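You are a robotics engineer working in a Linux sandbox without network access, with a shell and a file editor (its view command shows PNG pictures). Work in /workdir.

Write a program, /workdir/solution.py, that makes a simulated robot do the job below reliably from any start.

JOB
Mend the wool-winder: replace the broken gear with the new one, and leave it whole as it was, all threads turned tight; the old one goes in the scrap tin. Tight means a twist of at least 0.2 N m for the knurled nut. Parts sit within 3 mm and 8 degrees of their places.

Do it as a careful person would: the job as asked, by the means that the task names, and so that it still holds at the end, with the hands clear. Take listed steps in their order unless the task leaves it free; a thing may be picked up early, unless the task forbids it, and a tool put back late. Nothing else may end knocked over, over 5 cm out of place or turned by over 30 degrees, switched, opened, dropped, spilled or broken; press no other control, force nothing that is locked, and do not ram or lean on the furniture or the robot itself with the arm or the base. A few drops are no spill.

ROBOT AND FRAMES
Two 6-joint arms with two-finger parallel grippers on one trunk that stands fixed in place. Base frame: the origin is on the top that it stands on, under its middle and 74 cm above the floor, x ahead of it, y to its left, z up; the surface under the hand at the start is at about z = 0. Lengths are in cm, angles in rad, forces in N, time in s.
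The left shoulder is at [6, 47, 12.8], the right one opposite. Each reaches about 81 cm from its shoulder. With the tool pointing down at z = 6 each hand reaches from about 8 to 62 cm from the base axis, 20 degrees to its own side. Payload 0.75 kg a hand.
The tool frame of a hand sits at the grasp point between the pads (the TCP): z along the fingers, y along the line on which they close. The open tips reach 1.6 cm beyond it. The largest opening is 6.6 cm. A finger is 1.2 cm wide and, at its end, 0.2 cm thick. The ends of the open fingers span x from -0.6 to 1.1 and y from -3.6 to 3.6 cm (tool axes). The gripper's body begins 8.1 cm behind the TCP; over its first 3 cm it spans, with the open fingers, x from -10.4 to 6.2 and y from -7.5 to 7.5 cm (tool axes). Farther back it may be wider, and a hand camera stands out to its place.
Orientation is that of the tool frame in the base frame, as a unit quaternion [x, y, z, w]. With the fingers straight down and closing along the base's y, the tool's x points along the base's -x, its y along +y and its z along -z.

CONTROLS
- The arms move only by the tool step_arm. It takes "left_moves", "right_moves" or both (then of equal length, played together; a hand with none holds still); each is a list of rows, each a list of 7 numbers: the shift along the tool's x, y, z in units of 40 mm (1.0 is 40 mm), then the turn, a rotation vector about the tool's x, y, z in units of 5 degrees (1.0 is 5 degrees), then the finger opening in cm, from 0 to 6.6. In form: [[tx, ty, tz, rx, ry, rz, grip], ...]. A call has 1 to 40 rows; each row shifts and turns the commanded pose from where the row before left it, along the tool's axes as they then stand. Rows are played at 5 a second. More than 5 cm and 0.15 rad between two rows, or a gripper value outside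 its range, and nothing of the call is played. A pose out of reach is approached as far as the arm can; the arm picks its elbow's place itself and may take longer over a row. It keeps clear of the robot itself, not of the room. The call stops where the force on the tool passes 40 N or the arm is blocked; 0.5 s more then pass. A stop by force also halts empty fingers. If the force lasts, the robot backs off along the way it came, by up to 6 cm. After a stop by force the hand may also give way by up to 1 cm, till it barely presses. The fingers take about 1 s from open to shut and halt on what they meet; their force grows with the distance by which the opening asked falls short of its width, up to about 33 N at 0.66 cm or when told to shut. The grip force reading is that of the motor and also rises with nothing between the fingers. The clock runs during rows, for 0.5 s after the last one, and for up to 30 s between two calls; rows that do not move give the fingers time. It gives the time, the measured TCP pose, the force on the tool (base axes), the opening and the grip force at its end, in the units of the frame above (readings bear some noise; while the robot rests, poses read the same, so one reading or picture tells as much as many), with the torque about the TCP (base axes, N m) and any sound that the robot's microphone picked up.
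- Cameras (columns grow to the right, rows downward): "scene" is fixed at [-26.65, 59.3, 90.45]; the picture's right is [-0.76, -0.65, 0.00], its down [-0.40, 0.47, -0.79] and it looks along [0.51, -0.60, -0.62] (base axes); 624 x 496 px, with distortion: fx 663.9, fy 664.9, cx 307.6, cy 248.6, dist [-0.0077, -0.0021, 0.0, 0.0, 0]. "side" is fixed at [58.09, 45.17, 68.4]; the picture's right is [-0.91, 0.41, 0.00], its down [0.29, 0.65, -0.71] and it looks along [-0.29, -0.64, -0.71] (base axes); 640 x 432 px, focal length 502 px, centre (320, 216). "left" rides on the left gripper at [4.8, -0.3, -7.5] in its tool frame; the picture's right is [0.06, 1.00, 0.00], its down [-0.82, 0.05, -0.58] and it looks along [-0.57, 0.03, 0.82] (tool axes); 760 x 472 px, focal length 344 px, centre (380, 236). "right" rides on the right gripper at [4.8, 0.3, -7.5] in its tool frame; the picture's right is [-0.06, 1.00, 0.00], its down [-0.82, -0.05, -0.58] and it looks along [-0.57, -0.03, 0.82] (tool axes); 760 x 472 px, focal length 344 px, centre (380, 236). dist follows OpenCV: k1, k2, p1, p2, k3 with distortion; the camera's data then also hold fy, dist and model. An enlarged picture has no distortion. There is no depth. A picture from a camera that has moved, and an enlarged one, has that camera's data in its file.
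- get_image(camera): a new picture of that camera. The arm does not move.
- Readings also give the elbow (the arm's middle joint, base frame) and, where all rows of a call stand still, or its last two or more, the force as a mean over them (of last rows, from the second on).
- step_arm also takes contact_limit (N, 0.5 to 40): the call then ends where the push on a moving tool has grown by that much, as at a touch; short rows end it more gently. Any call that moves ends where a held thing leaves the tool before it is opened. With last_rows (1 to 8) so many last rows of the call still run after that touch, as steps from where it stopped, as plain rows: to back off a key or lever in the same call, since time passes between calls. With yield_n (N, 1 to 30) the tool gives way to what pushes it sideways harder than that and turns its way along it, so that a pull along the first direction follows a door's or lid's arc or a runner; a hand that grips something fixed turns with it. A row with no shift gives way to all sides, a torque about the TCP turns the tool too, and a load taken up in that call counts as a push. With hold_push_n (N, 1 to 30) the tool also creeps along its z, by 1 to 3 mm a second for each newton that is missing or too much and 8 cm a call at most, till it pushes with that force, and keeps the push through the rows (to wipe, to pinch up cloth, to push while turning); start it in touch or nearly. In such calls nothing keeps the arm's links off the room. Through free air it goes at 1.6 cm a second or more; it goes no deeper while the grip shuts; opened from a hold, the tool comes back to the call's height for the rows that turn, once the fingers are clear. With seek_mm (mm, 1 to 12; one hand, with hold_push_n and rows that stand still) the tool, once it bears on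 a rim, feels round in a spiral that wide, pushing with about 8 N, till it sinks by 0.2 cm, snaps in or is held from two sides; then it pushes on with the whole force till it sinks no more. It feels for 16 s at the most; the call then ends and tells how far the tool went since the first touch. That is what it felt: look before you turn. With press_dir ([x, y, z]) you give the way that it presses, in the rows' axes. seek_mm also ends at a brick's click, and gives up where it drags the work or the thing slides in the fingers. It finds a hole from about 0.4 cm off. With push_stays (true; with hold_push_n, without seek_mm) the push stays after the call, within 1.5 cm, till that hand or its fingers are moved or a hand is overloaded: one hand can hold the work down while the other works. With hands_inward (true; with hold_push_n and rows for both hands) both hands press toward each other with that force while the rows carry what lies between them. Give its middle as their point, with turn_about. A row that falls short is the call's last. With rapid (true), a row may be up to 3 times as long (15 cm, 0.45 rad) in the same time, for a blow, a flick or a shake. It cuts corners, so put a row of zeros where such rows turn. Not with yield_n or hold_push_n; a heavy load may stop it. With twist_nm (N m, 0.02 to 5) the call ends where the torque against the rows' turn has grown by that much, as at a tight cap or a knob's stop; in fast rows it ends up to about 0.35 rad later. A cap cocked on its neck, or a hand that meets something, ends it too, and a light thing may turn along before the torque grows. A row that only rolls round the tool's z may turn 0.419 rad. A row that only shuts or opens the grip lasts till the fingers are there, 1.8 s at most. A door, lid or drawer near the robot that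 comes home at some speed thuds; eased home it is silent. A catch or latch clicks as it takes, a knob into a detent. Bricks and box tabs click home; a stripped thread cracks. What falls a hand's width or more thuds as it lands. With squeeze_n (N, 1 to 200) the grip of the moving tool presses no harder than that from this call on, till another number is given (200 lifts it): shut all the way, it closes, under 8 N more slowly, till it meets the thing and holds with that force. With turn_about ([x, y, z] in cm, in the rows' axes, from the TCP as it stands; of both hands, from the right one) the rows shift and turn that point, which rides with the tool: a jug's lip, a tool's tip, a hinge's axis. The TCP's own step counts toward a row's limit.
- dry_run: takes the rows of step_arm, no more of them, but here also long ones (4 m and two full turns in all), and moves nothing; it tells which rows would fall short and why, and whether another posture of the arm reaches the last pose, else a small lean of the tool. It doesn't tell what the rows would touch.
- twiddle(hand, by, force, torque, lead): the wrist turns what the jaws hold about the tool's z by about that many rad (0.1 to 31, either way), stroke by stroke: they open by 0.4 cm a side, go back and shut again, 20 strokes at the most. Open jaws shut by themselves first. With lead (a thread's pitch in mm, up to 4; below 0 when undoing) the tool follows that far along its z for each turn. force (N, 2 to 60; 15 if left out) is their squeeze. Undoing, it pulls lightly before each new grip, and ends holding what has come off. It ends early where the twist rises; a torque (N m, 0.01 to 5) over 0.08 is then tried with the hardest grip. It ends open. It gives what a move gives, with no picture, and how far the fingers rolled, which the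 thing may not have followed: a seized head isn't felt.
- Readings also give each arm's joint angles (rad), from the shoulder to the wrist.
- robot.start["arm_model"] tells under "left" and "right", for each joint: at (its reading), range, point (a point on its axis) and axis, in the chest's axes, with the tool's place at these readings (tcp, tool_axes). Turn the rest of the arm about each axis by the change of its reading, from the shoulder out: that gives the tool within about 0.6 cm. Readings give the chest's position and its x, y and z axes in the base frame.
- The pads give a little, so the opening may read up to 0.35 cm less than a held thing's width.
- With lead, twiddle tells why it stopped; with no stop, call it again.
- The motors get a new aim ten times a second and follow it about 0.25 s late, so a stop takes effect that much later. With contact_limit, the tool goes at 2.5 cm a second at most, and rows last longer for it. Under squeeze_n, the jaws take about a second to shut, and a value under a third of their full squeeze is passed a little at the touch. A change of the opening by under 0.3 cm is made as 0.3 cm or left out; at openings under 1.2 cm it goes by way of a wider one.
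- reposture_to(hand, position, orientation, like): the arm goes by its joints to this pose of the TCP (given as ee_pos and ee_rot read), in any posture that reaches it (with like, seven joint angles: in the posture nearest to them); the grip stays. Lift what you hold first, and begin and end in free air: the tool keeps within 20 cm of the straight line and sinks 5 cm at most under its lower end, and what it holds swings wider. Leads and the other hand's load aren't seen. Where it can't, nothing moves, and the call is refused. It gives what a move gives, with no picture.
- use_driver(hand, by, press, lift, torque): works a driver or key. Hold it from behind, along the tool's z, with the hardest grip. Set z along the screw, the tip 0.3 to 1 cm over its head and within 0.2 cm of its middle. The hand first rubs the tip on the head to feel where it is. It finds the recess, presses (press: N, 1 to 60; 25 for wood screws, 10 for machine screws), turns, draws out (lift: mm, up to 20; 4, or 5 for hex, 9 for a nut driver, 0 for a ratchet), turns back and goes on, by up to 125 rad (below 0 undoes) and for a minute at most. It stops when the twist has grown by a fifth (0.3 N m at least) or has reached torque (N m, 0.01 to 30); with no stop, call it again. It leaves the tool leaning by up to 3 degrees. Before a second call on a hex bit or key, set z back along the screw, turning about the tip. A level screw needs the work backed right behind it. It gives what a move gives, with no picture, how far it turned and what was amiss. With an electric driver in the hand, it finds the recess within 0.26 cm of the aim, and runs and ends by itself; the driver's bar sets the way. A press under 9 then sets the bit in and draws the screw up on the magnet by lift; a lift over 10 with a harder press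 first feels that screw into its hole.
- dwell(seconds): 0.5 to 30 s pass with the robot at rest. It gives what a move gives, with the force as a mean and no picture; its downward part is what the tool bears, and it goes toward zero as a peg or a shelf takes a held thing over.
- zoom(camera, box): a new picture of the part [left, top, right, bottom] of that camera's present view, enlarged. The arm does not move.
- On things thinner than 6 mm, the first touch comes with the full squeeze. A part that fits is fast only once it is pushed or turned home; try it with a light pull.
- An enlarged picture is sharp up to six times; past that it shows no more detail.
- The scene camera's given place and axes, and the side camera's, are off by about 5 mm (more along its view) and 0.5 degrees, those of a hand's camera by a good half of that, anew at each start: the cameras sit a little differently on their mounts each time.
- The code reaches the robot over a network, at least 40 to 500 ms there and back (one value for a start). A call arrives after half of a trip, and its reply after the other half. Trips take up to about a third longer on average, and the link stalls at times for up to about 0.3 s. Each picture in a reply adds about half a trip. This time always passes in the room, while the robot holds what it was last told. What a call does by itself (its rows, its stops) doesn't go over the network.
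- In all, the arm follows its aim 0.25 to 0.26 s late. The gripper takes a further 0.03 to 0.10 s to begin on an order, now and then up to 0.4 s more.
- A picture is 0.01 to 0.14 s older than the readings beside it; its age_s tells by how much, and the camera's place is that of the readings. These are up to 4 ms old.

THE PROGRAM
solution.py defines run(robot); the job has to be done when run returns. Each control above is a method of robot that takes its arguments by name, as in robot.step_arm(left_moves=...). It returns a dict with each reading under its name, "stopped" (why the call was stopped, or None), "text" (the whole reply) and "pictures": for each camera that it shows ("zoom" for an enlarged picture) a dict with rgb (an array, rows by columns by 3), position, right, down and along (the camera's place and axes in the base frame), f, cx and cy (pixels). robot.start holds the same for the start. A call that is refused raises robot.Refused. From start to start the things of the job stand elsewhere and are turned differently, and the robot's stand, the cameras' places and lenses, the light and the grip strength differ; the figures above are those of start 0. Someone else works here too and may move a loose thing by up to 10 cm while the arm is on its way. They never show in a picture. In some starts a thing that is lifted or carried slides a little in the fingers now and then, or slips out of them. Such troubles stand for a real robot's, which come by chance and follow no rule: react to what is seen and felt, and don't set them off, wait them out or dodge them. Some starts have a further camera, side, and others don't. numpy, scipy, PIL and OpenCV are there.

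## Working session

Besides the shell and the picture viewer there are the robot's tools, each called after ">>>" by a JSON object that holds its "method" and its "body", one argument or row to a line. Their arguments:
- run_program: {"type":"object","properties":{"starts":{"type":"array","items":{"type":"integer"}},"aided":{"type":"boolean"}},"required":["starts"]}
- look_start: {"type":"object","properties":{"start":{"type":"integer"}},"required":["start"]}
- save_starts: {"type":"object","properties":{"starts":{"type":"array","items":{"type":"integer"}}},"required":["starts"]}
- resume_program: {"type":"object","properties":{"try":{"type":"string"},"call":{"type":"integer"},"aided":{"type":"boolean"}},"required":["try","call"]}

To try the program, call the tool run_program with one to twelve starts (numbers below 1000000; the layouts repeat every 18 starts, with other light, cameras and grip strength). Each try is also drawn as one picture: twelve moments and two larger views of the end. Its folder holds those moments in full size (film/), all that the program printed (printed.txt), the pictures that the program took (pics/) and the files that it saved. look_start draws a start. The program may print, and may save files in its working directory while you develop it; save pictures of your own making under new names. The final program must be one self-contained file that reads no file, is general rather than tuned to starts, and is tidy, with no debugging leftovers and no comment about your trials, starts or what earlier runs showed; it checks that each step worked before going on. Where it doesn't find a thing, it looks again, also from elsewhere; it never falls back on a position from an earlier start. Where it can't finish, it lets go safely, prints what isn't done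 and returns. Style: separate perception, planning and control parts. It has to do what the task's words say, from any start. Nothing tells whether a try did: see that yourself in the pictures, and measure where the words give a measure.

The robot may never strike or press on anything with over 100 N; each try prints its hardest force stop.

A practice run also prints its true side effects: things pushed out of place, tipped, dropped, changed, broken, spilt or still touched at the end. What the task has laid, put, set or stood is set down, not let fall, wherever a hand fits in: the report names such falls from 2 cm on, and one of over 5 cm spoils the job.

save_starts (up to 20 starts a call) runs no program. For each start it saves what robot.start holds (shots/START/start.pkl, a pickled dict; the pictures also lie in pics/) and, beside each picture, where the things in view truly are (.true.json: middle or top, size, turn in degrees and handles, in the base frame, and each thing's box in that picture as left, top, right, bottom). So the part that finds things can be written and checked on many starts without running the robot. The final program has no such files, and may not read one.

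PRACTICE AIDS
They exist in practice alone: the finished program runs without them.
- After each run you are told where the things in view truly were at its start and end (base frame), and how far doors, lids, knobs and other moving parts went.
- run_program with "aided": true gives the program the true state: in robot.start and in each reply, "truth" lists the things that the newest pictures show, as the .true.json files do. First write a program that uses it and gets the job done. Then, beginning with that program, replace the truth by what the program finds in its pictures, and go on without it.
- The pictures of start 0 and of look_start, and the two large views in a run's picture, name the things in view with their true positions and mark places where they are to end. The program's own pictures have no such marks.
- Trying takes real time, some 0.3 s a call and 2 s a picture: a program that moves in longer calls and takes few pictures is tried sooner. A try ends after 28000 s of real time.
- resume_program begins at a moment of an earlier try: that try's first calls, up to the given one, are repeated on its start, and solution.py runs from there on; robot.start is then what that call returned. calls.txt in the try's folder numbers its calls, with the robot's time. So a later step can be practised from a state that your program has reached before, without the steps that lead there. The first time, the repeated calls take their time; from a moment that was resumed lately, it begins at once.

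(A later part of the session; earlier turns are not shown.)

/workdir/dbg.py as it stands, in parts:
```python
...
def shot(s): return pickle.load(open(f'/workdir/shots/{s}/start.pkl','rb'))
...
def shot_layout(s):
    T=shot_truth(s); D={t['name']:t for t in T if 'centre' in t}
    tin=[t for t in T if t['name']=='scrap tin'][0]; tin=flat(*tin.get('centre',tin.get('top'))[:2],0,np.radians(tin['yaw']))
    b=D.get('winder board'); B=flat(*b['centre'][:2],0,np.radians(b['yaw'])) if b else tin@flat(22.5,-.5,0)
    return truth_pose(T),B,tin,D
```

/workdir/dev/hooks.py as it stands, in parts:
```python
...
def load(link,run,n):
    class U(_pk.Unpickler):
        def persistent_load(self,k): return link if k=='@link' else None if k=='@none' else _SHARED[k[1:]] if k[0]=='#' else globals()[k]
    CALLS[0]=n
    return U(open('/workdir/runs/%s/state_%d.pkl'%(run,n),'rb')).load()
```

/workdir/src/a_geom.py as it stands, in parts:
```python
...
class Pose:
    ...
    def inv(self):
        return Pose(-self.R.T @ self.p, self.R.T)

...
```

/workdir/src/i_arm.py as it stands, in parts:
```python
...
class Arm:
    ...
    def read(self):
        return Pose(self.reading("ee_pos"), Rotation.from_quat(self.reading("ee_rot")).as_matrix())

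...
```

```bash
cd /workdir && cat dbg.py t2.py dev/hooks.py && ls runs && ls && cat mont.py
```

```text
import glob,pickle,sys,json,time
import numpy as np, cv2
for _f in sorted(glob.glob('/workdir/src/[a-y]_*.py')): exec(compile(open(_f).read(),_f,'exec'))
from mont import mont
np.set_printoptions(precision=2,suppress=True,linewidth=160)
def overlay(view,bodies,scale=2,box=None,spacing=0.15,gamma=1.0,at=None,half=120):
    im=(255*(view.rgb/255)**gamma).astype('uint8')
    im=cv2.resize(im,None,fx=scale,fy=scale,interpolation=cv2.INTER_CUBIC)
    for k,b in enumerate(bodies):
        if not any(s.edges and s.colour for s in b.solids): continue
        P=outline(view.camera.p,[b],[x for x in bodies if x is not b],spacing)[0]; px=view.pixels(P); px=px[view.sees(px)]
        for u in (px+.5)*scale-.5:
            cv2.circle(im,(int(round(u[0])),int(round(u[1]))),1 if scale>1.4 else 0,[(255,0,255),(0,255,255),(0,0,255),(255,0,0)][k%4],-1)
    if at is not None:
        c=np.clip(view.pixels(np.array(at,float)),half,(view.width-half,view.height-half)); box=[c[0]-half,c[1]-half,c[0]+half,c[1]+half]
    if box: im=im[int(box[1]*scale):int(box[3]*scale),int(box[0]*scale):int(box[2]*scale)]
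    return im
def truth_pose(T):
    T={t['name']:t for t in T if 'centre' in t}
    a,b=np.array(T['large gear']['centre']),np.array(T['yarn guide']['centre'])
    c=T['winder base']['centre']
    return flat(c[0],c[1],0,np.arctan2(*(b-a)[1::-1]))
def old_views(run):
    D=pickle.load(open(glob.glob(f'/workdir/runs/{run}*/log.pkl')[0],'rb')); out=[]
    for d in D['views']:
        v=View(d['pic']); v.n=d['n']; v.side=d['side']; v.gap=d['gap']; v.mount=Pose(*d['mount']); v.camera=Pose(*d['camera']); v.read=Pose(*d['read']); v.note=d.get('note')
        hide_fingers(v,v.camera@v.mount.inv(),v.gap); out.append(v)
    return out
def shot(s): return pickle.load(open(f'/workdir/shots/{s}/start.pkl','rb'))
def shot_truth(s):
    T=[]
    for c in ('scene','side','left','right'):
        try: T+=json.load(open(f'/workdir/shots/{s}/pics/000_{c}.true.json'))['things']
        except FileNotFoundError: pass
    return T
def shot_layout(s):
    T=shot_truth(s); D={t['name']:t for t in T if 'centre' in t}
    tin=[t for t in T if t['name']=='scrap tin'][0]; tin=flat(*tin.get('centre',tin.get('top'))[:2],0,np.radians(tin['yaw']))
    b=D.get('winder board'); B=flat(*b['centre'][:2],0,np.radians(b['yaw'])) if b else tin@flat(22.5,-.5,0)
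    return truth_pose(T),B,tin,D
exec(open('dbg.py').read())
class FR:
    def __init__(s,n): s.start=shot(n)
def sim(s,draw=None):
    W,B,tin,D=shot_layout(s); link=Link(FR(s)); arms=[Arm(link,'left'),Arm(link,'right')]; b=Bench()
    b.move(b.winder(),W@b.base.pose.inv()); b.move([b.board,b.rails,b.leaflet,b.holder,b.tin],B@b.board.pose.inv())
    g=b.parts['new gear']; g.pose=flat(*D['new gear']['centre'][:2],.9,np.radians(D['new gear']['yaw'])); g.place='board'
    out=[]; t0=time.time(); P=b.parts
    steps=[('cone','board'),('guide','holder'),('turntable','board'),('crank','board'),("crank's nut",'board'),("guide's nut",'board'),('bridge','board'),('broken gear','tin'),('new gear','seat'),('bridge','seat'),("crank's nut",'seat'),("guide's nut",'seat'),('guide','seat'),('crank','seat'),('turntable','seat'),('cone','seat')]
    for n,place in steps:
        p=P[n]
        for k in range(3):
            try: m=plan_move(b,arms,p,place)
            except Trouble as t: out.append('FAIL:'+n); break
            pitch=np.degrees(np.arccos(-m.grasp.R[2,2]))
            out.append(n[:2]+':'+m.arm.side[0]+('%d'%round(pitch) if pitch>1 else '')+('' if m.target.place==place else '*')+('' if not m.hold else '[u%.0f t%.0f]'%(W.inv()(m.hold(FINGER_END))[0],np.degrees(np.arccos(-m.hold.R[2,2])))))
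            p.pose=m.target.pose; p.place=m.target.place
            if p.place==place: break
        if n=='broken gear' and draw is not None:
            im=np.full((400,480,3),255,'uint8')
            for k,t in enumerate(b.things()+[b.board]):
                pts=t.skin(); pts=pts if t is not b.board else B(np.array([[x,y,0] for x in np.arange(-36,37,.5) for y in(-26,26)]+[[x,y,0] for x in(-36,36) for y in np.arange(-26,27,.5)]))
                for q in pts: cv2.circle(im,(int(240-q[1]*4.5),int(330-q[0]*4.5)),1,[(200,0,0),(0,150,0),(0,0,200),(150,150,0),(0,150,150),(150,0,150)][k%6],-1)
            cv2.putText(im,str(s),(5,20),0,.7,(0,0,0)); draw.append(im[60:320])
    print(s,' '.join(out),'%.0fs'%(time.time()-t0),flush=True)
ims=[]
for s in (map(int,sys.argv[1:]) if len(sys.argv)>1 else range(18)): sim(s,ims)
mont(ims,4,'v/a.png',.9)
import pickle as _pk, time as _t, copy as _cp
np.set_printoptions(precision=2,suppress=True,linewidth=200)
LOG=[]; CALLS=[0]; VERBOSE=[0]
_call=Link.call
def _logged(self,name,**kw):
    CALLS[0]+=1
    t0=_t.time(); r=_call(self,name,**kw)
    LOG.append(dict(n=CALLS[0],real=_t.time()-t0,t0=t0,name=name,kw=kw,r={k:v for k,v in r.items() if k!='pictures'}))
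    extra=[l for l in r['text'].split('\n') if not any(l.startswith(k) for k in ('time:','left_','right_','chest ','left joints','right joints','taken','stops so far')) and l!=r['stopped']]
    if name not in('get_image','zoom') and (extra or r['stopped']): print('   #%d'%CALLS[0],name,{k:v for k,v in kw.items() if 'moves' not in k},'|',r['stopped'],'|',' / '.join(extra))
    return r
Link.call=_logged
VIEWS=[]; MOVES=[]
_send=Arm.send
def _send2(self,*a,**k):
    r=_send(self,*a,**k); R=self.read()
    MOVES.append(dict(n=CALLS[0],side=self.side,cmd=(self.command.p,self.command.R),read=(R.p,R.R),q=self.angles,J=self.jacobian(),F=self.force,T=self.reading('ft_torque'),opt=k,gap=self.gap)); return r
Arm.send=_send2
_look=Arm.look
def _look2(self,*a,**k):
    v=_look(self,*a,**k); VIEWS.append((CALLS[0],self.side,v,self.gap,self.mount)); return v
Arm.look=_look2
def dump(name='log.pkl'):
    out=[]
    for n,side,v,gap,mount in VIEWS:
        out.append(dict(n=n,side=side,gap=gap,mount=(mount.p,mount.R),camera=(v.camera.p,v.camera.R),read=(v.read.p,v.read.R),note=getattr(v,'note',None),
           pic=dict(rgb=v.rgb.astype('uint8'),f=v.f[0],cx=v.centre[0]+.5,cy=v.centre[1]+.5,position=v.given.p,right=v.given.R[:,0],down=v.given.R[:,1],along=v.given.R[:,2])))
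    _pk.dump(dict(log=LOG,views=out,moves=MOVES),open(name,'wb'))
def truth(link,name=None):
    T=[t for t in link.readings['truth'] if 'centre' in t]
    return T if name is None else [t for t in T if t['name']==name]
def show(link,*names):
    link.call('get_image',camera='scene')
    print('   TRUE','; '.join(f"{t['name']} {t['centre']} y{t.get('yaw')} t{t.get('tilt')}" for t in truth(link) if any(n in t['name'] for n in names)))
def truth_pose(T):
    T={t['name']:t for t in T if 'centre' in t}
    a,b=np.array(T['large gear']['centre']),np.array(T['yarn guide']['centre'])
    c=T['winder base']['centre']
    return flat(c[0],c[1],0,np.arctan2(*(b-a)[1::-1]))
def st(a,tag=''):
    P=a.pose; print('   #%d'%CALLS[0],tag,a.side[0],'p',P.p,'lean',np.degrees(rotvec(P.R@(rot_z(np.arctan2(-P.R[0,1],P.R[1,1]))@DOWN).T))[:2],'cmd-read',a.command.p-a.read().p,'F',a.force,'T',a.reading('ft_torque'),'gap',a.gap,a.reading('grasp_force'))
class _P(_pk.Pickler):
    def persistent_id(self,o):
        if isinstance(o,type) and globals().get(o.__name__) is o and o.__module__==Pose.__module__: return o.__name__
        if isinstance(o,Link): return '@link'
        if isinstance(o,View): return '@none'
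        for k,v in _SHARED.items():
            if o is v: return '#'+k
_SHARED={}
def save(state,tag=''):
    _P(open('state_%d.pkl'%CALLS[0],'wb')).dump(state); print('== checkpoint',CALLS[0],tag)
def load(link,run,n):
    class U(_pk.Unpickler):
        def persistent_load(self,k): return link if k=='@link' else None if k=='@none' else _SHARED[k[1:]] if k[0]=='#' else globals()[k]
    CALLS[0]=n
    return U(open('/workdir/runs/%s/state_%d.pkl'%(run,n),'rb')).load()
002_start1
003_start1
004_start0
004_start4
005_start12
006_start12
007_start4
008_start4
009_start4
010_start4
011_start4
012_start4
013_start4
014_start10
014_start12
014_start4
015_start12
016_start12
017_start12
__pycache__
build.sh
cal.json
cal.py
dbg.py
dev
mont.py
old
pics
runs
shots
solution.py
src
start0
t1.py
t2.py
v
import sys
from PIL import Image
def mont(ims,cols,out,scale=1):
    ims=[Image.open(i) if isinstance(i,str) else (i if isinstance(i,Image.Image) else Image.fromarray(i)) for i in ims]
    ims=[i.resize((int(i.width*scale),int(i.height*scale)),Image.LANCZOS) if scale!=1 else i for i in ims]
    w=max(i.width for i in ims);h=max(i.height for i in ims)
    M=Image.new('RGB',(w*cols,h*((len(ims)+cols-1)//cols)))
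    for k,i in enumerate(ims): M.paste(i,((k%cols)*w,(k//cols)*h))
    M.save(out)
if __name__=='__main__': mont(sys.argv[4:],int(sys.argv[2]),sys.argv[1],float(sys.argv[3]))
```

```bash
cd /workdir && cat dev/ex.py dev/e2.py; cat t1.py; python3 -c "
import json
d=json.load(open('shots/5/pics/000_scene.true.json'))
print(json.dumps(d)[:3500])
"; ls shots/5 shots/5/pics
```

```text
def fix(a,W,solids,first=False,others=[]):
    v=a.look(); b=Body(solids,v.camera.inv()@W)
    if first: b.pose=match_colours(v,b,[],60,np.radians([-6,-3,0,3,6]))
    f=fit_outline(v,b,[Body(o.solids,v.camera.inv()@o.pose) for o in others],[2,2,2,.1,.1,.1] if first else [.3,.3,.3,.01,.01,.01],W.inv()(a.pose.p),reaches=(20,12,8,5,3,2.5,2) if first else (12,7,4,2.5,2))
    a.correct(v,W@f.pose.inv()); print('   fix %.2f'%f.share,f.count,a.error[:3],np.degrees(a.error[3:])) if VERBOSE[0] or f.share<.6 or first else 0
    v.note=dict(W=(W.p,W.R),truth=truth(a.link),share=f.share)
def goto(a,P,within=FINE):
    n=CALLS[0]; ok=a.settle(P,within)
    if VERBOSE[0] or not ok: print('   settle',ok,CALLS[0]-n,difference(P,a.pose)[:3])
def grasp_pose(point,yaw,lean=(0,0,0),off=.3):
    return tool_at(point,yaw,lean)@Pose([-off,0,0])
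def reach(a,W,solids,P,rise):
    a.travel(P.shifted([0,0,rise+3]),step=4); a.travel(P.shifted([0,0,rise+1])); fix(a,W,solids); goto(a,P.shifted([0,0,rise]),ROUGH); fix(a,W,solids); goto(a,P); fix(a,W,solids); goto(a,P)
def over(a,xy,z,R=None):
    P=a.pose; z=max(z,0); a.travel(Pose([*P.p[:2],z],P.R),Pose([*xy[:2],z],P.R if R is None else R),step=4)
def park(a,xy,z,high,R=None):
    over(a,xy,high,R); R=a.pose.R if R is None else R; a.travel(Pose([*xy[:2],z+1.2],R)); a.nudge(Pose([*xy[:2],z+.4],R)); a.look()
    a.nudge(Pose([*xy[:2],z-.1],R),learn=False); st(a,'parked'); a.set_grip(min(OPEN,a.gap+1.2)); a.look(); a.nudge(Pose([*xy[:2],z+3],R)); a.grip=OPEN; a.travel(Pose([*xy[:2],high],R)); a.look()
def tip_pose(tip,yaw,heading,tilt):
    T=tool_at([0,0,0],yaw,np.radians(tilt)*np.cross(-UP,rot_z(heading)[:,0]))
    return T.shifted(tip-T([0.39,0,1.6]))
def hold(b,W,S,T,depth=1.2):
    up=lambda h: T.shifted([0,0,h])
    b.grip=0; over(b,T.p,18,T.R); b.travel(up(3)); fix(b,W,S); goto(b,up(1),ROUGH); fix(b,W,S); goto(b,up(.3))
    b.nudge(up(-.1),learn=False); st(b,'touch'); b.send([b.command.shifted([0,0,-depth])],step=.3,rest=2); st(b,'hold')
HOLDER=[Round('wood',.9,3.3,1.3),Spot('hole',3.3,.4)]
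def find(a,solids,pose,slack=(1,1,.02,.002,.002,.002),reaches=(20,12,7,4,2.5,2)):
    v=a.look(); f=fit_outline(v,Body(solids,v.camera.inv()@pose),[],slack,(0,0,0),reaches,spacing=.12); P=v.camera@f.pose
    print('   found',P.p,'%.2f'%f.share,f.count); return P
def slow_pull(a,b,d=.15):
    P=a.pose; a.nudge(P.shifted([0,0,.25]),learn=False); c=a.command; out=[]
    for k in range(1,22):
        r=a.send([c.shifted([0,0,d*k])],rest=2); out.append('%s z%.2f F%s h%.0f'%('POP' if 'pop' in r['text'] else '',a.pose.p[2]-P.p[2],a.force.round(),b.force[2]))
        if a.pose.p[2]>P.p[2]+1.2 or 'pop' in r['text']: break
    print('   pull',' |'.join(out))
def zoomat(a,p,half=60):
    v=a.look(); c=v.pixels(v.camera.inv()(p)); box=[int(np.clip(c[0]-half*1.6,0,760-half*3.2)),int(np.clip(c[1]-half,0,472-2*half))]; box+=[int(box[0]+half*3.2),box[1]+2*half]
    r=a.link.call('zoom',camera=a.side,box=box)
def sidezoom(link,p,half=45,cam='scene'):
    v=View(link.call('get_image',camera=cam)['pictures'][cam])
    c=np.clip(v.pixels(v.given.inv()(p)),(half*1.3,half),(v.width-half*1.3,v.height-half)); box=[int(c[0]-half*1.3),int(c[1]-half),int(c[0]+half*1.3),int(c[1]+half)]
    link.call('zoom',camera=cam,box=box)
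def rest(a):
    s=1 if a.side=='left' else -1
    over(a,(30,36*s),20,tool_at([0,0,0],-1.2*s).R)
def setup(robot):
    link=Link(robot); L,R=Arm(link,'left'),Arm(link,'right'); W=truth_pose(truth(link)); S=BASE+BRIDGE+GEARS+NUTS+CONE+TURNTABLE+CRANK+GUIDE
    for a in (L,R): a.calibrate_mount(); rest(a)
    for a,u in ((L,-9),(R,6)):
        T=tool_at(W([u,0,20]),W.yaw+np.pi/2); T=T if a.chain.reaches(T) else tool_at(W([u,0,20]),W.yaw+np.pi/2,.4*np.cross(-UP,rot_z(a.chain.bearing(T.p))[:,0]))
        a.travel(T,step=4); fix(a,W,S,True); rest(a)
    return link,L,R,W
SPIG=on_axis(SMALL_X,[Round("cream",7.7,10.7,1.05,edges=False)])
def hand(T,gap): return Body(finger_blocks(gap)+HAND_BLOCKS,T)
def plan_hold(a,b,W,P,gap,solids,spots):
    best=None; A=hand(P,gap); things=Body(solids,W); sign=1 if b.side=='left' else -1
    for spot in spots:
      for head in np.radians([-40,-20,0,20,40]):
        for tilt in (20,30,40):
          for dy in np.radians(np.arange(0,360,45)):
            h=W.yaw+(0 if sign>0 else np.pi)+head; T=tip_pose(W(spot),h+dy,h,tilt)
            if not b.chain.reaches(T) or not b.chain.reaches(T.shifted([0,0,6])): continue
            k=hand(T,0).skin(); c=A.distance(k).min(); k=k[k[:,2]>spot[2]+1.5] if 1 else k; c2=things.distance(k).min()
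            score=min(c,2.5)+min(c2,1.2)*2-tilt/40
            if best is None or score>best[0]: best=(score,T,c,c2,spot,np.degrees(head),tilt,np.degrees(dy))
    print('   hold plan',best[2:]); return best[1]
HUBS=[Round(None,3.9,7.8,.8,at=(x,0)) for x in (LARGE_X,SMALL_X)]
def spin(a,angle,rise=0,per=.41,**o):
    n=int(np.ceil(abs(angle)/per)); rows=[[0,0,0,0,0,float(-np.degrees(angle/n)/5),float(a.grip)]]*n
    if rise: rows.insert(n//2,[0,0,-rise/4,0,0,0,float(a.grip)])
    r=a.play(rows,**o)
    a.command=a.read() if r['stopped'] else a.command@Pose([0,0,-rise],rot_z(-angle)); return r
def roll(a): return a.chain.posture(a.command)[2]
def tr(link,name,near=None):
    T=truth(link,name); t=T[0] if near is None else min(T,key=lambda t:np.linalg.norm(np.array(t['centre'])-near))
    return np.array(t['centre']),t['yaw'],t['tilt']
def lift_to(a,P,dz): a.nudge(P.shifted([0,0,dz]),learn=False)
def servo(a,link,name,goal,yaw=None,n=3):
    for k in range(n):
        a.look(); VIEWS[-1][2].note=dict(truth=truth(link),held=name); c,y,t=tr(link,name,a.pose.p); d=goal-c; dy=0 if yaw is None else wrap(yaw-np.radians(y))
        print('   servo',name,d,'%.0f'%np.degrees(dy),t)
        if np.hypot(*d[:2])<.09 and abs(d[2])<.25 and abs(dy)<.02: break
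        P=tool_at(a.pose.p,yaw_and_lean(a.pose)[0]); goto(a,P.turned(dy*UP,c).shifted(d))
def down(a,link,name,dz,steps=2):
    P=a.pose
    for k in range(1,steps+1):
        a.nudge(P.shifted([0,0,-dz*k/steps]),learn=False,step=.3); a.look(); VIEWS[-1][2].note=dict(truth=truth(link),held=name); print('   down',name,tr(link,name,a.pose.p),'z %.2f'%(a.pose.p[2]-P.p[2]),a.force)
def release(a,up=3):
    a.set_grip(min(OPEN,a.gap+1)); a.nudge(a.pose.shifted([0,0,up]),learn=False)
def pick_true(a,link,name,near,z,yaw,gap,off=.25,squeeze=200):
    link.call('get_image',camera='scene'); a.grip=gap; P=grasp_pose([*near[:2],z],yaw,off=off); over(a,P.p,13,P.R); a.travel(P.shifted([0,0,3.5])); a.look(); goto(a,P.shifted([0,0,1.8]),ROUGH); a.look(); goto(a,P); a.look()
    a.set_grip(0,squeeze_n=squeeze); st(a,'shut '+name); a.look(); lift_to(a,P,2.5); a.look(); print('   lifted',tr(link,name,a.pose.p)); return P
def fix(a,W,solids,first=False,others=[]):
    v=a.look(); b=Body(solids,v.camera.inv()@W)
    if first: b.pose=match_colours(v,b,[],60,np.radians([-6,-3,0,3,6]))
    f=fit_outline(v,b,[Body(o.solids,v.camera.inv()@o.pose) for o in others],[2,2,2,.1,.1,.1] if first else [.3,.3,.3,.01,.01,.01],W.inv()(a.pose.p),reaches=(20,12,8,5,3,2.5,2) if first else (12,7,4,2.5,2))
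    a.correct(v,W@f.pose.inv()); print('   fix %.2f'%f.share,f.count,a.error[:3],np.degrees(a.error[3:])) if VERBOSE[0] or f.share<.6 or first else 0
    v.note=dict(W=(W.p,W.R),truth=truth(a.link),share=f.share)
def goto(a,P,within=FINE):
    n=CALLS[0]; ok=a.settle(P,within)
    if VERBOSE[0] or not ok: print('   settle',ok,CALLS[0]-n,difference(P,a.pose)[:3])
def grasp_pose(point,yaw,lean=(0,0,0),off=.3):
    return tool_at(point,yaw,lean)@Pose([-off,0,0])
def reach(a,W,solids,P,rise):
    a.travel(P.shifted([0,0,rise+3]),step=4); a.travel(P.shifted([0,0,rise+1])); fix(a,W,solids); goto(a,P.shifted([0,0,rise]),ROUGH); fix(a,W,solids); goto(a,P); fix(a,W,solids); goto(a,P)
def over(a,xy,z,R=None):
    P=a.pose; z=max(z,0); a.travel(Pose([*P.p[:2],z],P.R),Pose([*xy[:2],z],P.R if R is None else R),step=4)
def park(a,xy,z,high,R=None):
    over(a,xy,high,R); R=a.pose.R if R is None else R; a.travel(Pose([*xy[:2],z+1.2],R)); a.nudge(Pose([*xy[:2],z+.4],R)); a.look()
    a.nudge(Pose([*xy[:2],z-.1],R),learn=False); st(a,'parked'); a.set_grip(min(OPEN,a.gap+1.2)); a.look(); a.nudge(Pose([*xy[:2],z+3],R)); a.grip=OPEN; a.travel(Pose([*xy[:2],high],R)); a.look()
def tip_pose(tip,yaw,heading,tilt):
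    T=tool_at([0,0,0],yaw,np.radians(tilt)*np.cross(-UP,rot_z(heading)[:,0]))
    return T.shifted(tip-T([0.39,0,1.6]))
def hold(b,W,S,T,depth=1.2):
    up=lambda h: T.shifted([0,0,h])
    b.grip=0; over(b,T.p,18,T.R); b.travel(up(3)); fix(b,W,S); goto(b,up(1),ROUGH); fix(b,W,S); goto(b,up(.3))
    b.nudge(up(-.1),learn=False); st(b,'touch'); b.send([b.command.shifted([0,0,-depth])],step=.3,rest=2); st(b,'hold')
HOLDER=[Round('wood',.9,3.3,1.3),Spot('hole',3.3,.4)]
def find(a,solids,pose,slack=(1,1,.02,.002,.002,.002),reaches=(20,12,7,4,2.5,2)):
    v=a.look(); f=fit_outline(v,Body(solids,v.camera.inv()@pose),[],slack,(0,0,0),reaches,spacing=.12); P=v.camera@f.pose
    print('   found',P.p,'%.2f'%f.share,f.count); return P
def slow_pull(a,b,d=.15):
    P=a.pose; a.nudge(P.shifted([0,0,.25]),learn=False); c=a.command; out=[]
    for k in range(1,22):
        r=a.send([c.shifted([0,0,d*k])],rest=2); out.append('%s z%.2f F%s h%.0f'%('POP' if 'pop' in r['text'] else '',a.pose.p[2]-P.p[2],a.force.round(),b.force[2]))
        if a.pose.p[2]>P.p[2]+1.2 or 'pop' in r['text']: break
    print('   pull',' |'.join(out))
def zoomat(a,p,half=60):
    v=a.look(); c=v.pixels(v.camera.inv()(p)); box=[int(np.clip(c[0]-half*1.6,0,760-half*3.2)),int(np.clip(c[1]-half,0,472-2*half))]; box+=[int(box[0]+half*3.2),box[1]+2*half]
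    r=a.link.call('zoom',camera=a.side,box=box)
def sidezoom(link,p,half=45,cam='scene'):
    v=View(link.call('get_image',camera=cam)['pictures'][cam])
    c=np.clip(v.pixels(v.given.inv()(p)),(half*1.3,half),(v.width-half*1.3,v.height-half)); box=[int(c[0]-half*1.3),int(c[1]-half),int(c[0]+half*1.3),int(c[1]+half)]
    link.call('zoom',camera=cam,box=box)
def rest(a):
    s=1 if a.side=='left' else -1
    over(a,(30,36*s),20,tool_at([0,0,0],-1.2*s).R)
def setup(robot):
    link=Link(robot); L,R=Arm(link,'left'),Arm(link,'right'); W=truth_pose(truth(link)); S=BASE+BRIDGE+GEARS+NUTS+CONE+TURNTABLE+CRANK+GUIDE
    for a in (L,R): a.calibrate_mount(); rest(a)
    for a,u in ((L,-9),(R,6)):
        T=tool_at(W([u,0,20]),W.yaw+np.pi/2); T=T if a.chain.reaches(T) else tool_at(W([u,0,20]),W.yaw+np.pi/2,.4*np.cross(-UP,rot_z(a.chain.bearing(T.p))[:,0]))
        a.travel(T,step=4); fix(a,W,S,True); rest(a)
    return link,L,R,W
SPIG=on_axis(SMALL_X,[Round("cream",7.7,10.7,1.05,edges=False)])
def hand(T,gap): return Body(finger_blocks(gap)+HAND_BLOCKS,T)
def plan_hold(a,b,W,P,gap,solids,spots):
    best=None; A=hand(P,gap); things=Body(solids,W); sign=1 if b.side=='left' else -1
    for spot in spots:
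      for head in np.radians([-40,-20,0,20,40]):
        for tilt in (20,30,40):
          for dy in np.radians(np.arange(0,360,45)):
            h=W.yaw+(0 if sign>0 else np.pi)+head; T=tip_pose(W(spot),h+dy,h,tilt)
            if not b.chain.reaches(T) or not b.chain.reaches(T.shifted([0,0,6])): continue
            k=hand(T,0).skin(); c=A.distance(k).min(); k=k[k[:,2]>spot[2]+1.5] if 1 else k; c2=things.distance(k).min()
            score=min(c,2.5)+min(c2,1.2)*2-tilt/40
            if best is None or score>best[0]: best=(score,T,c,c2,spot,np.degrees(head),tilt,np.degrees(dy))
    print('   hold plan',best[2:]); return best[1]
HUBS=[Round(None,3.9,7.8,.8,at=(x,0)) for x in (LARGE_X,SMALL_X)]
def spin(a,angle,rise=0,per=.41,**o):
    n=int(np.ceil(abs(angle)/per)); rows=[[0,0,0,0,0,float(-np.degrees(angle/n)/5),float(a.grip)]]*n
    if rise: rows.insert(n//2,[0,0,-rise/4,0,0,0,float(a.grip)])
    r=a.play(rows,**o)
    a.command=a.read() if r['stopped'] else a.command@Pose([0,0,-rise],rot_z(-angle)); return r
def roll(a): return a.chain.posture(a.command)[2]
def tr(link,name,near=None):
    T=truth(link,name); t=T[0] if near is None else min(T,key=lambda t:np.linalg.norm(np.array(t['centre'])-near))
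    return np.array(t['centre']),t['yaw'],t['tilt']
def lift_to(a,P,dz): a.nudge(P.shifted([0,0,dz]),learn=False)
def servo(a,link,name,goal,yaw=None,n=3):
    for k in range(n):
        a.look(); VIEWS[-1][2].note=dict(truth=truth(link),held=name); c,y,t=tr(link,name,a.pose.p); d=goal-c; dy=0 if yaw is None else wrap(yaw-np.radians(y))
        print('   servo',name,d,'%.0f'%np.degrees(dy),t)
        if np.hypot(*d[:2])<.09 and abs(d[2])<.25 and abs(dy)<.02: break
        P=tool_at(a.pose.p,yaw_and_lean(a.pose)[0]); goto(a,P.turned(dy*UP,c).shifted(d))
def down(a,link,name,dz,steps=2):
    P=a.pose
    for k in range(1,steps+1):
        a.nudge(P.shifted([0,0,-dz*k/steps]),learn=False,step=.3); a.look(); VIEWS[-1][2].note=dict(truth=truth(link),held=name); print('   down',name,tr(link,name,a.pose.p),'z %.2f'%(a.pose.p[2]-P.p[2]),a.force)
def release(a,up=3):
    a.set_grip(min(OPEN,a.gap+1)); a.nudge(a.pose.shifted([0,0,up]),learn=False)
def pick_true(a,link,name,near,z,yaw,gap,off=.25,squeeze=200):
    link.call('get_image',camera='scene'); a.grip=gap; P=grasp_pose([*near[:2],z],yaw,off=off); over(a,P.p,13,P.R); a.travel(P.shifted([0,0,3.5])); a.look(); goto(a,P.shifted([0,0,1.8]),ROUGH); a.look(); goto(a,P); a.look()
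    a.set_grip(0,squeeze_n=squeeze); st(a,'shut '+name); a.look(); lift_to(a,P,2.5); a.look(); print('   lifted',tr(link,name,a.pose.p)); return P
def unscrew(a,W,S,u,link):
    c=W([u,0,6.85]); P=grasp_pose(c,a.chain.bearing(c)-2.7,off=0.0); a.grip=3.8; over(a,P.p,14,P.R); reach(a,W,S,P,1.8); z0=a.pose.p[2]
    for k in range(9):
        a.set_grip(0,squeeze_n=200); a.nudge(a.pose.shifted([0,0,.03]),learn=False,within=(.07,.02,.01)) if k==0 else 0
        spin(a,2.8-roll(a),.15); a.look(); z=a.pose.p[2]-z0; print('   stroke',k,'dz %.2f'%z,a.command.p-a.read().p,a.force,a.reading('ft_torque'),a.gap,tr(link,'knurled nut',c),tr(link,'winder base'))
        if k>=1:
            C=a.command; a.send([C.shifted([0,0,.45])],rest=1); up=a.pose.p[2]-z0-z; print('      test %.2f'%up,a.force)
            if up>.28 and a.force[2]>-10: break
            a.send([C])
        a.grip=3.5; a.send([a.command],rest=0); spin(a,-5.6)
    a.nudge(a.pose.shifted([0,0,1.5]),learn=False); a.look(); st(a,'off'); print(tr(link,'knurled nut',c),tr(link,'winder base'))
    return a.pose.p[2]-(tr(link,'knurled nut',c)[0][2]-.65)
def run(robot):
  try:
    link=Link(robot); L,R,W=load(link,'015_start12',138); y=W.yaw; CALLS[0]=168
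    for a in (L,R): a.command=a.read(); a.grip=OPEN
    spin(R,1.0); rest(R)
    S=BASE+BRIDGE+GEARS[:3]+HUBS+NUTS
    h=unscrew(L,W,S,NUT_X[0],link); park(L,(36,20),.9+h,11); show(link,'nut'); S=S[:-2]+S[-1:]
    L.travel(tool_at(W([IDLER_X,0,11]),y)); fix(L,W,S); rest(L); save((L,R,W))
    h=unscrew(R,W,S,NUT_X[1],link); park(R,(25,-26),.9+h,11); show(link,'nut'); S=S[:-1]; save((L,R,W))
    P=grasp_pose(W([-.3,0,5.75]),y); R.grip=5; over(R,P.p,13,P.R); reach(R,W,S,P,1.8); R.set_grip(0); st(R,'bridge'); R.look(); save((L,R,W))
    for dz in (.5,1.2,2,3.2,4.5):
        lift_to(R,P,dz); R.look(); VIEWS[-1][2].note=dict(truth=truth(link),held='bridge plate'); print('   up',dz,R.force,[tr(link,n) for n in ('bridge plate','large gear','small gear','winder base')])
    park(R,(40,-5),5.75-3.3,11,tool_at([0,0,0],-np.pi/2).R); show(link,'bridge','gear'); save((L,R,W))
    for u,v,z,dy in ((-7,0,14,np.pi/2),(0,0,12,np.pi/2),(8,0,12,np.pi/2),(-1,0,10,0),(-1,0,10,np.pi*.9)):
        R.travel(tool_at(W([u,v-2,z]),y+dy),step=4); fix(R,W,BASE+HUBS+GEARS[:3])
    rest(R); sidezoom(link,W([-4,0,4]),60); sidezoom(link,W([6,0,4]),60); save((L,R,W))
  finally: dump()
exec(open('dbg.py').read())
P=make_parts(); ims=[]
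for s in range(18):
    W,B,tin,D=shot_layout(s); v=View(shot(s)['pictures']['scene']); t0=time.time()
    c=flat(35,0,0); wb=[Body(base_solids(),c)]+[p.at(c@p.seat) for n,p in P.items() if n!='new gear']
    S=sweep(v,wb,[],35,np.radians(np.arange(0,360,10)),1.0); t1=time.time()
    fits=[(fit_outline(v,moved(wb,m),[],(1,1,.01,.002,.002,.1),m(c.p),(6,4,3,2),.3),m,sc) for sc,m in S[:4]]
    f,m,sc=max(fits,key=lambda x:x[0].quality); E=f.motion@m@c
    wb=moved(wb,f.motion@m)
    c=flat(45,0,0); bb=[Body(board_solids(),c),Body(LEAFLET,c@LEAFLET_AT),Body(HOLDER,c@flat(*HOLDER_AT,.9))]
    S2=sweep(v,bb,wb,30,np.radians(np.arange(-135,-44,3)),1.5); t2=time.time()
    fits=[(fit_outline(v,moved(bb,m),wb,(1.5,1.5,.01,.002,.002,.05),m(c.p),(12,8,5,3,2),.5),m,sc) for sc,m in S2[:6]]
    f2,m,sc2=max(fits,key=lambda x:x[0].quality); E2=f2.motion@m@c; bb=moved(bb,f2.motion@m)
    print(s,'W %.2f %.2f %d'%(sc,f.share,f.count),(E.p-W.p)[:2],'%.1f'%np.degrees(wrap(E.yaw-W.yaw)),'| B %.2f %.2f %d'%(sc2,f2.share,f2.count),(E2.p-B.p)[:2],'%.1f'%np.degrees(wrap(E2.yaw-B.yaw)),'t %.1f %.1f'%(t1-t0,t2-t1),flush=True)
    if s in(1,13): ims.append(overlay(v,bb+wb+[Body(tin_solids(),E2@flat(*TIN_AT,.9))],1.5,spacing=.4))
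mont(ims,2,'v/a.png')
{"time_s": 0.0, "things": [{"name": "winder base", "centre": [34.0, -12.8, 3.5], "size": [29.0, 10.4, 5.2], "yaw": -74.0, "tilt": 0, "foot_top_z": [0.9, 6.1], "box": [267, 253, 350, 328]}, {"name": "large gear", "centre": [32.0, -6.0, 5.3], "size": [7.7, 7.7, 5.1], "yaw": -74.0, "tilt": 0, "foot_top_z": [2.7, 7.8], "box": [283, 288, 315, 308]}, {"name": "small gear", "centre": [34.9, -15.9, 5.3], "size": [4.1, 4.1, 5.1], "yaw": -74.0, "tilt": 0, "foot_top_z": [2.7, 7.8], "box": [313, 269, 324, 279]}, {"name": "new gear", "centre": [19.9, -17.4, 1.3], "size": [5.3, 5.3, 1.2], "yaw": 121.0, "tilt": 15, "foot_top_z": [-0.3, 2.8], "box": [356, 292, 378, 311]}, {"name": "bridge plate", "centre": [34.1, -12.9, 4.6], "size": [27.2, 3.2, 0.8], "yaw": -74.0, "tilt": 0, "foot_top_z": [4.2, 5.0], "box": [282, 245, 337, 311]}, {"name": "yarn guide", "centre": [37.5, -24.6, 7.3], "size": [1.8, 1.8, 8.6], "yaw": -74.0, "tilt": 0, "foot_top_z": [3.0, 11.6], "box": [326, 226, 334, 250]}, {"name": "winding cone", "centre": [34.9, -15.9, 11.2], "size": [4.2, 4.2, 7.0], "yaw": -74.0, "tilt": 0, "foot_top_z": [7.7, 14.7], "box": [308, 232, 325, 264]}, {"name": "knurled nut", "centre": [30.6, -1.3, 5.6], "size": [2.6, 2.6, 1.3], "yaw": -74.0, "tilt": 0, "foot_top_z": [5.0, 6.3], "box": [285, 297, 295, 306]}, {"name": "knurled nut", "centre": [36.3, -20.6, 5.6], "size": [2.6, 2.6, 1.3], "yaw": -74.0, "tilt": 0, "foot_top_z": [5.0, 6.3], "box": [324, 249, 329, 258]}, {"name": "push-on crank", "centre": [31.5, -4.1, 8.5], "size": [6.6, 2.6, 3.6], "yaw": -74.0, "tilt": 0, "foot_top_z": [6.7, 10.3], "box": [286, 276, 304, 298]}, {"name": "push-on turntable", "centre": [34.9, -15.9, 8.7], "size": [5.8, 5.8, 4.0], "yaw": -74.0, "tilt": 0, "foot_top_z": [6.7, 10.7], "box": [304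, 253, 328, 269]}, {"name": "broken gear", "centre": [33.8, -11.8, 3.3], "size": [5.3, 5.2, 1.2], "yaw": -62.0, "tilt": 0, "foot_top_z": [2.7, 3.9], "box": [303, 275, 320, 289]}, {"name": "scrap tin", "top": [47.3, 12.5, 1.3], "size": [9.2, 9.2], "yaw": -90.0}, {"name": "scrap tin", "centre": [47.3, 12.5, 2.3], "size": [10.0, 10.0, 2.8], "yaw": -90.0, "tilt": 0, "foot_top_z": [0.9, 3.7], "box": [171, 288, 221, 332]}, {"name": "winder board", "centre": [46.8, -10.0, 1.7], "size": [72.0, 52.0, 3.3], "yaw": -90.0, "tilt": 0, "foot_top_z": [0.0, 3.3], "box": [91, 199, 425, 406]}, {"name": "salon towel", "centre": [29.1, -62.4, 3.1], "corners": [[33.4, -71.3, 1.8], [33.1, -54.4, 1.2], [24.2, -51.2, 1.5], [25.6, -72.9, 0.3]], "top_z": 9.0, "own_corners": [[24.0, -51.5, 0.3], [31.6, -63.4, 0.3], [25.6, -72.9, 0.3], [33.1, -54.4, 1.2]], "lies_open": 0.18, "box": [405, 183, 460, 239]}]}
shots/5:
pics
start.pkl

shots/5/pics:
000_left.json
000_left.png
000_left.true.json
000_right.json
000_right.png
000_right.true.json
000_scene.json
000_scene.png
000_scene.true.json
000_side.json
000_side.png
000_side.true.json
```

View /workdir/start0/pics/000_side.png

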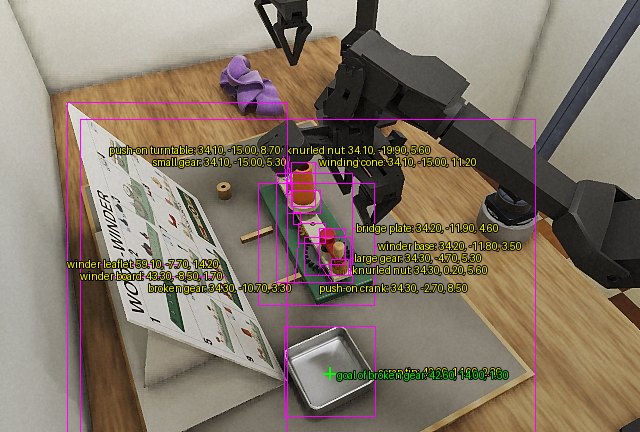

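```bash
cd /workdir && cat > /tmp/lay.py <<'EOF'
exec(open('dbg.py').read())
for s in range(18):
    W,B,tin,D=shot_layout(s); g=D['new gear']
    print(s,'W',W.p[:2],'%.0f'%np.degrees(W.yaw),'B',B.p[:2],'%.0f'%np.degrees(B.yaw),'W in B',B.inv()(W.p)[:2],'tin',tin.p[:2],'gear',g['centre'],g['tilt'],'inB',B.inv()(np.array(g['centre']))[:2], [n for n in D if n not in ('winder base','large gear','small gear','new gear','bridge plate','yarn guide','winding cone','knurled nut','push-on crank','push-on turntable','broken gear','scrap tin','winder board')], list(shot(s)['pictures']))
EOF
python3 /tmp/lay.py
```

```text
0 W [ 34.2 -11.8] -91 B [43.3 -8.5] -87 W in B [ 2.82 -9.26] tin [42.6 14. ] gear [31.7, -32.5, 1.5] 0 inB [ 23.36 -12.84] ['winder leaflet'] ['scene', 'right', 'left', 'side']
1 W [ 29.1 -19.7] -89 B [ 43.97 -15.98] -86 W in B [  2.67 -15.09] tin [42.9  6.5] gear [35.0, -40.2, 1.5] 0 inB [ 23.54 -10.64] ['small t-shirt', 'folded t-shirt'] ['scene', 'right', 'left', 'side']
2 W [30.3  1.9] -99 B [ 46.8 -10. ] -90 W in B [-11.9 -16.5] tin [47.3 12.5] gear [40.0, -30.9, 1.5] 0 inB [20.9 -6.8] ['winder leaflet'] ['scene', 'right', 'left', 'side']
3 W [26.2 18.7] -85 B [41.19  0.79] -89 W in B [-18.16 -14.68] tin [41.3 23.3] gear [31.6, -12.0, 1.5] 0 inB [12.63 -9.81] ['salon towel', 'small t-shirt'] ['scene', 'right', 'left', 'side']
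4 W [ 29.  -11.8] -99 B [46.1 -8.6] -91 W in B [  3.5  -17.04] tin [47.  13.9] gear [28.7, -30.8, 1.5] 0 inB [ 22.5  -17.01] ['winder leaflet'] ['scene', 'right', 'left', 'side']
5 W [ 34.  -12.8] -74 B [ 46.8 -10. ] -90 W in B [  2.8 -12.8] tin [47.3 12.5] gear [19.9, -17.4, 1.3] 15 inB [  7.4 -26.9] ['salon towel'] ['scene', 'right', 'left', 'side']
6 W [29.8 -4.1] -97 B [ 46.5 -16.9] -91 W in B [-12.51 -16.92] tin [47.5  5.6] gear [31.5, -29.9, 1.5] 0 inB [ 13.26 -14.77] ['winder leaflet'] ['scene', 'right', 'left', 'side']
7 W [ 30.5 -12.4] -94 B [ 46.4 -12.4] -91 W in B [  0.28 -15.9 ] tin [47.1 10.1] gear [42.4, -16.2, 1.5] 0 inB [ 3.87 -3.93] ['winder leaflet'] ['scene', 'right', 'left', 'side']
8 W [29.7  0.6] -94 B [ 46.7 -14.7] -90 W in B [-15.3 -17. ] tin [47.1  7.8] gear [30.2, -23.1, 1.5] 0 inB [  8.4 -16.5] ['small t-shirt'] ['scene', 'right', 'left', 'side']
9 W [29.4 -2.3] -79 B [44.7 -7.2] -93 W in B [ -4.09 -15.54] tin [46.3 15.2] gear [26.5, -22.9, 1.5] 0 inB [ 16.63 -17.35] ['winder leaflet'] ['scene', 'right', 'left', 'side']
10 W [30.3 -0.5] -95 B [ 46.8 -15. ] -90 W in B [-14.5 -16.5] tin [47.3  7.5] gear [33.2, -25.3, 1.5] 0 inB [ 10.3 -13.6] ['small t-shirt'] ['scene', 'right', 'left', 'side']
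11 W [26.2 -6.7] -89 B [44.9 -4.8] -90 W in B [  1.9 -18.7] tin [45.3 17.7] gear [37.4, -11.0, 1.5] 0 inB [ 6.2 -7.5] ['winder leaflet'] ['scene', 'right', 'left', 'side']
12 W [29.9 -3.2] -84 B [45.3 -3.7] -88 W in B [ -1.04 -15.37] tin [45.1 18.8] gear [37.4, -24.5, 1.5] 0 inB [20.51 -8.62] ['winder leaflet'] ['scene', 'right', 'left', 'side']
13 W [29.4 -1.2] -79 B [44.9 -4.2] -88 W in B [ -3.54 -15.39] tin [44.7 18.3] gear [38.2, -22.1, 1.5] 0 inB [17.66 -7.32] ['winder leaflet'] ['scene', 'right', 'left', 'side']
14 W [31.6 -3.2] -93 B [ 45.9 -14.6] -91 W in B [-11.15 -14.5 ] tin [46.6  7.9] gear [24.8, -36.0, 1.5] 0 inB [ 21.76 -20.72] ['winder leaflet'] ['scene', 'right', 'left', 'side']
15 W [23.1  0. ] -92 B [41.8  2.3] -90 W in B [  2.3 -18.7] tin [42.2 24.8] gear [36.5, 2.0, 1.5] 0 inB [ 0.3 -5.3] ['winder leaflet'] ['scene', 'right', 'left', 'side']
16 W [35.1 -6.7] -84 B [44.9 -5.8] -93 W in B [ 1.41 -9.74] tin [46.7 16.6] gear [20.1, -27.9, 1.5] 0 inB [ 23.37 -23.61] ['winder leaflet'] ['scene', 'right', 'left', 'side']
17 W [29.6 -7.6] -98 B [45.4 -6.1] -92 W in B [  2.05 -15.74] tin [46.5 16.4] gear [32.1, -28.1, 1.5] 0 inB [ 22.45 -12.52] ['winder leaflet'] ['scene', 'right', 'left', 'side']
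```

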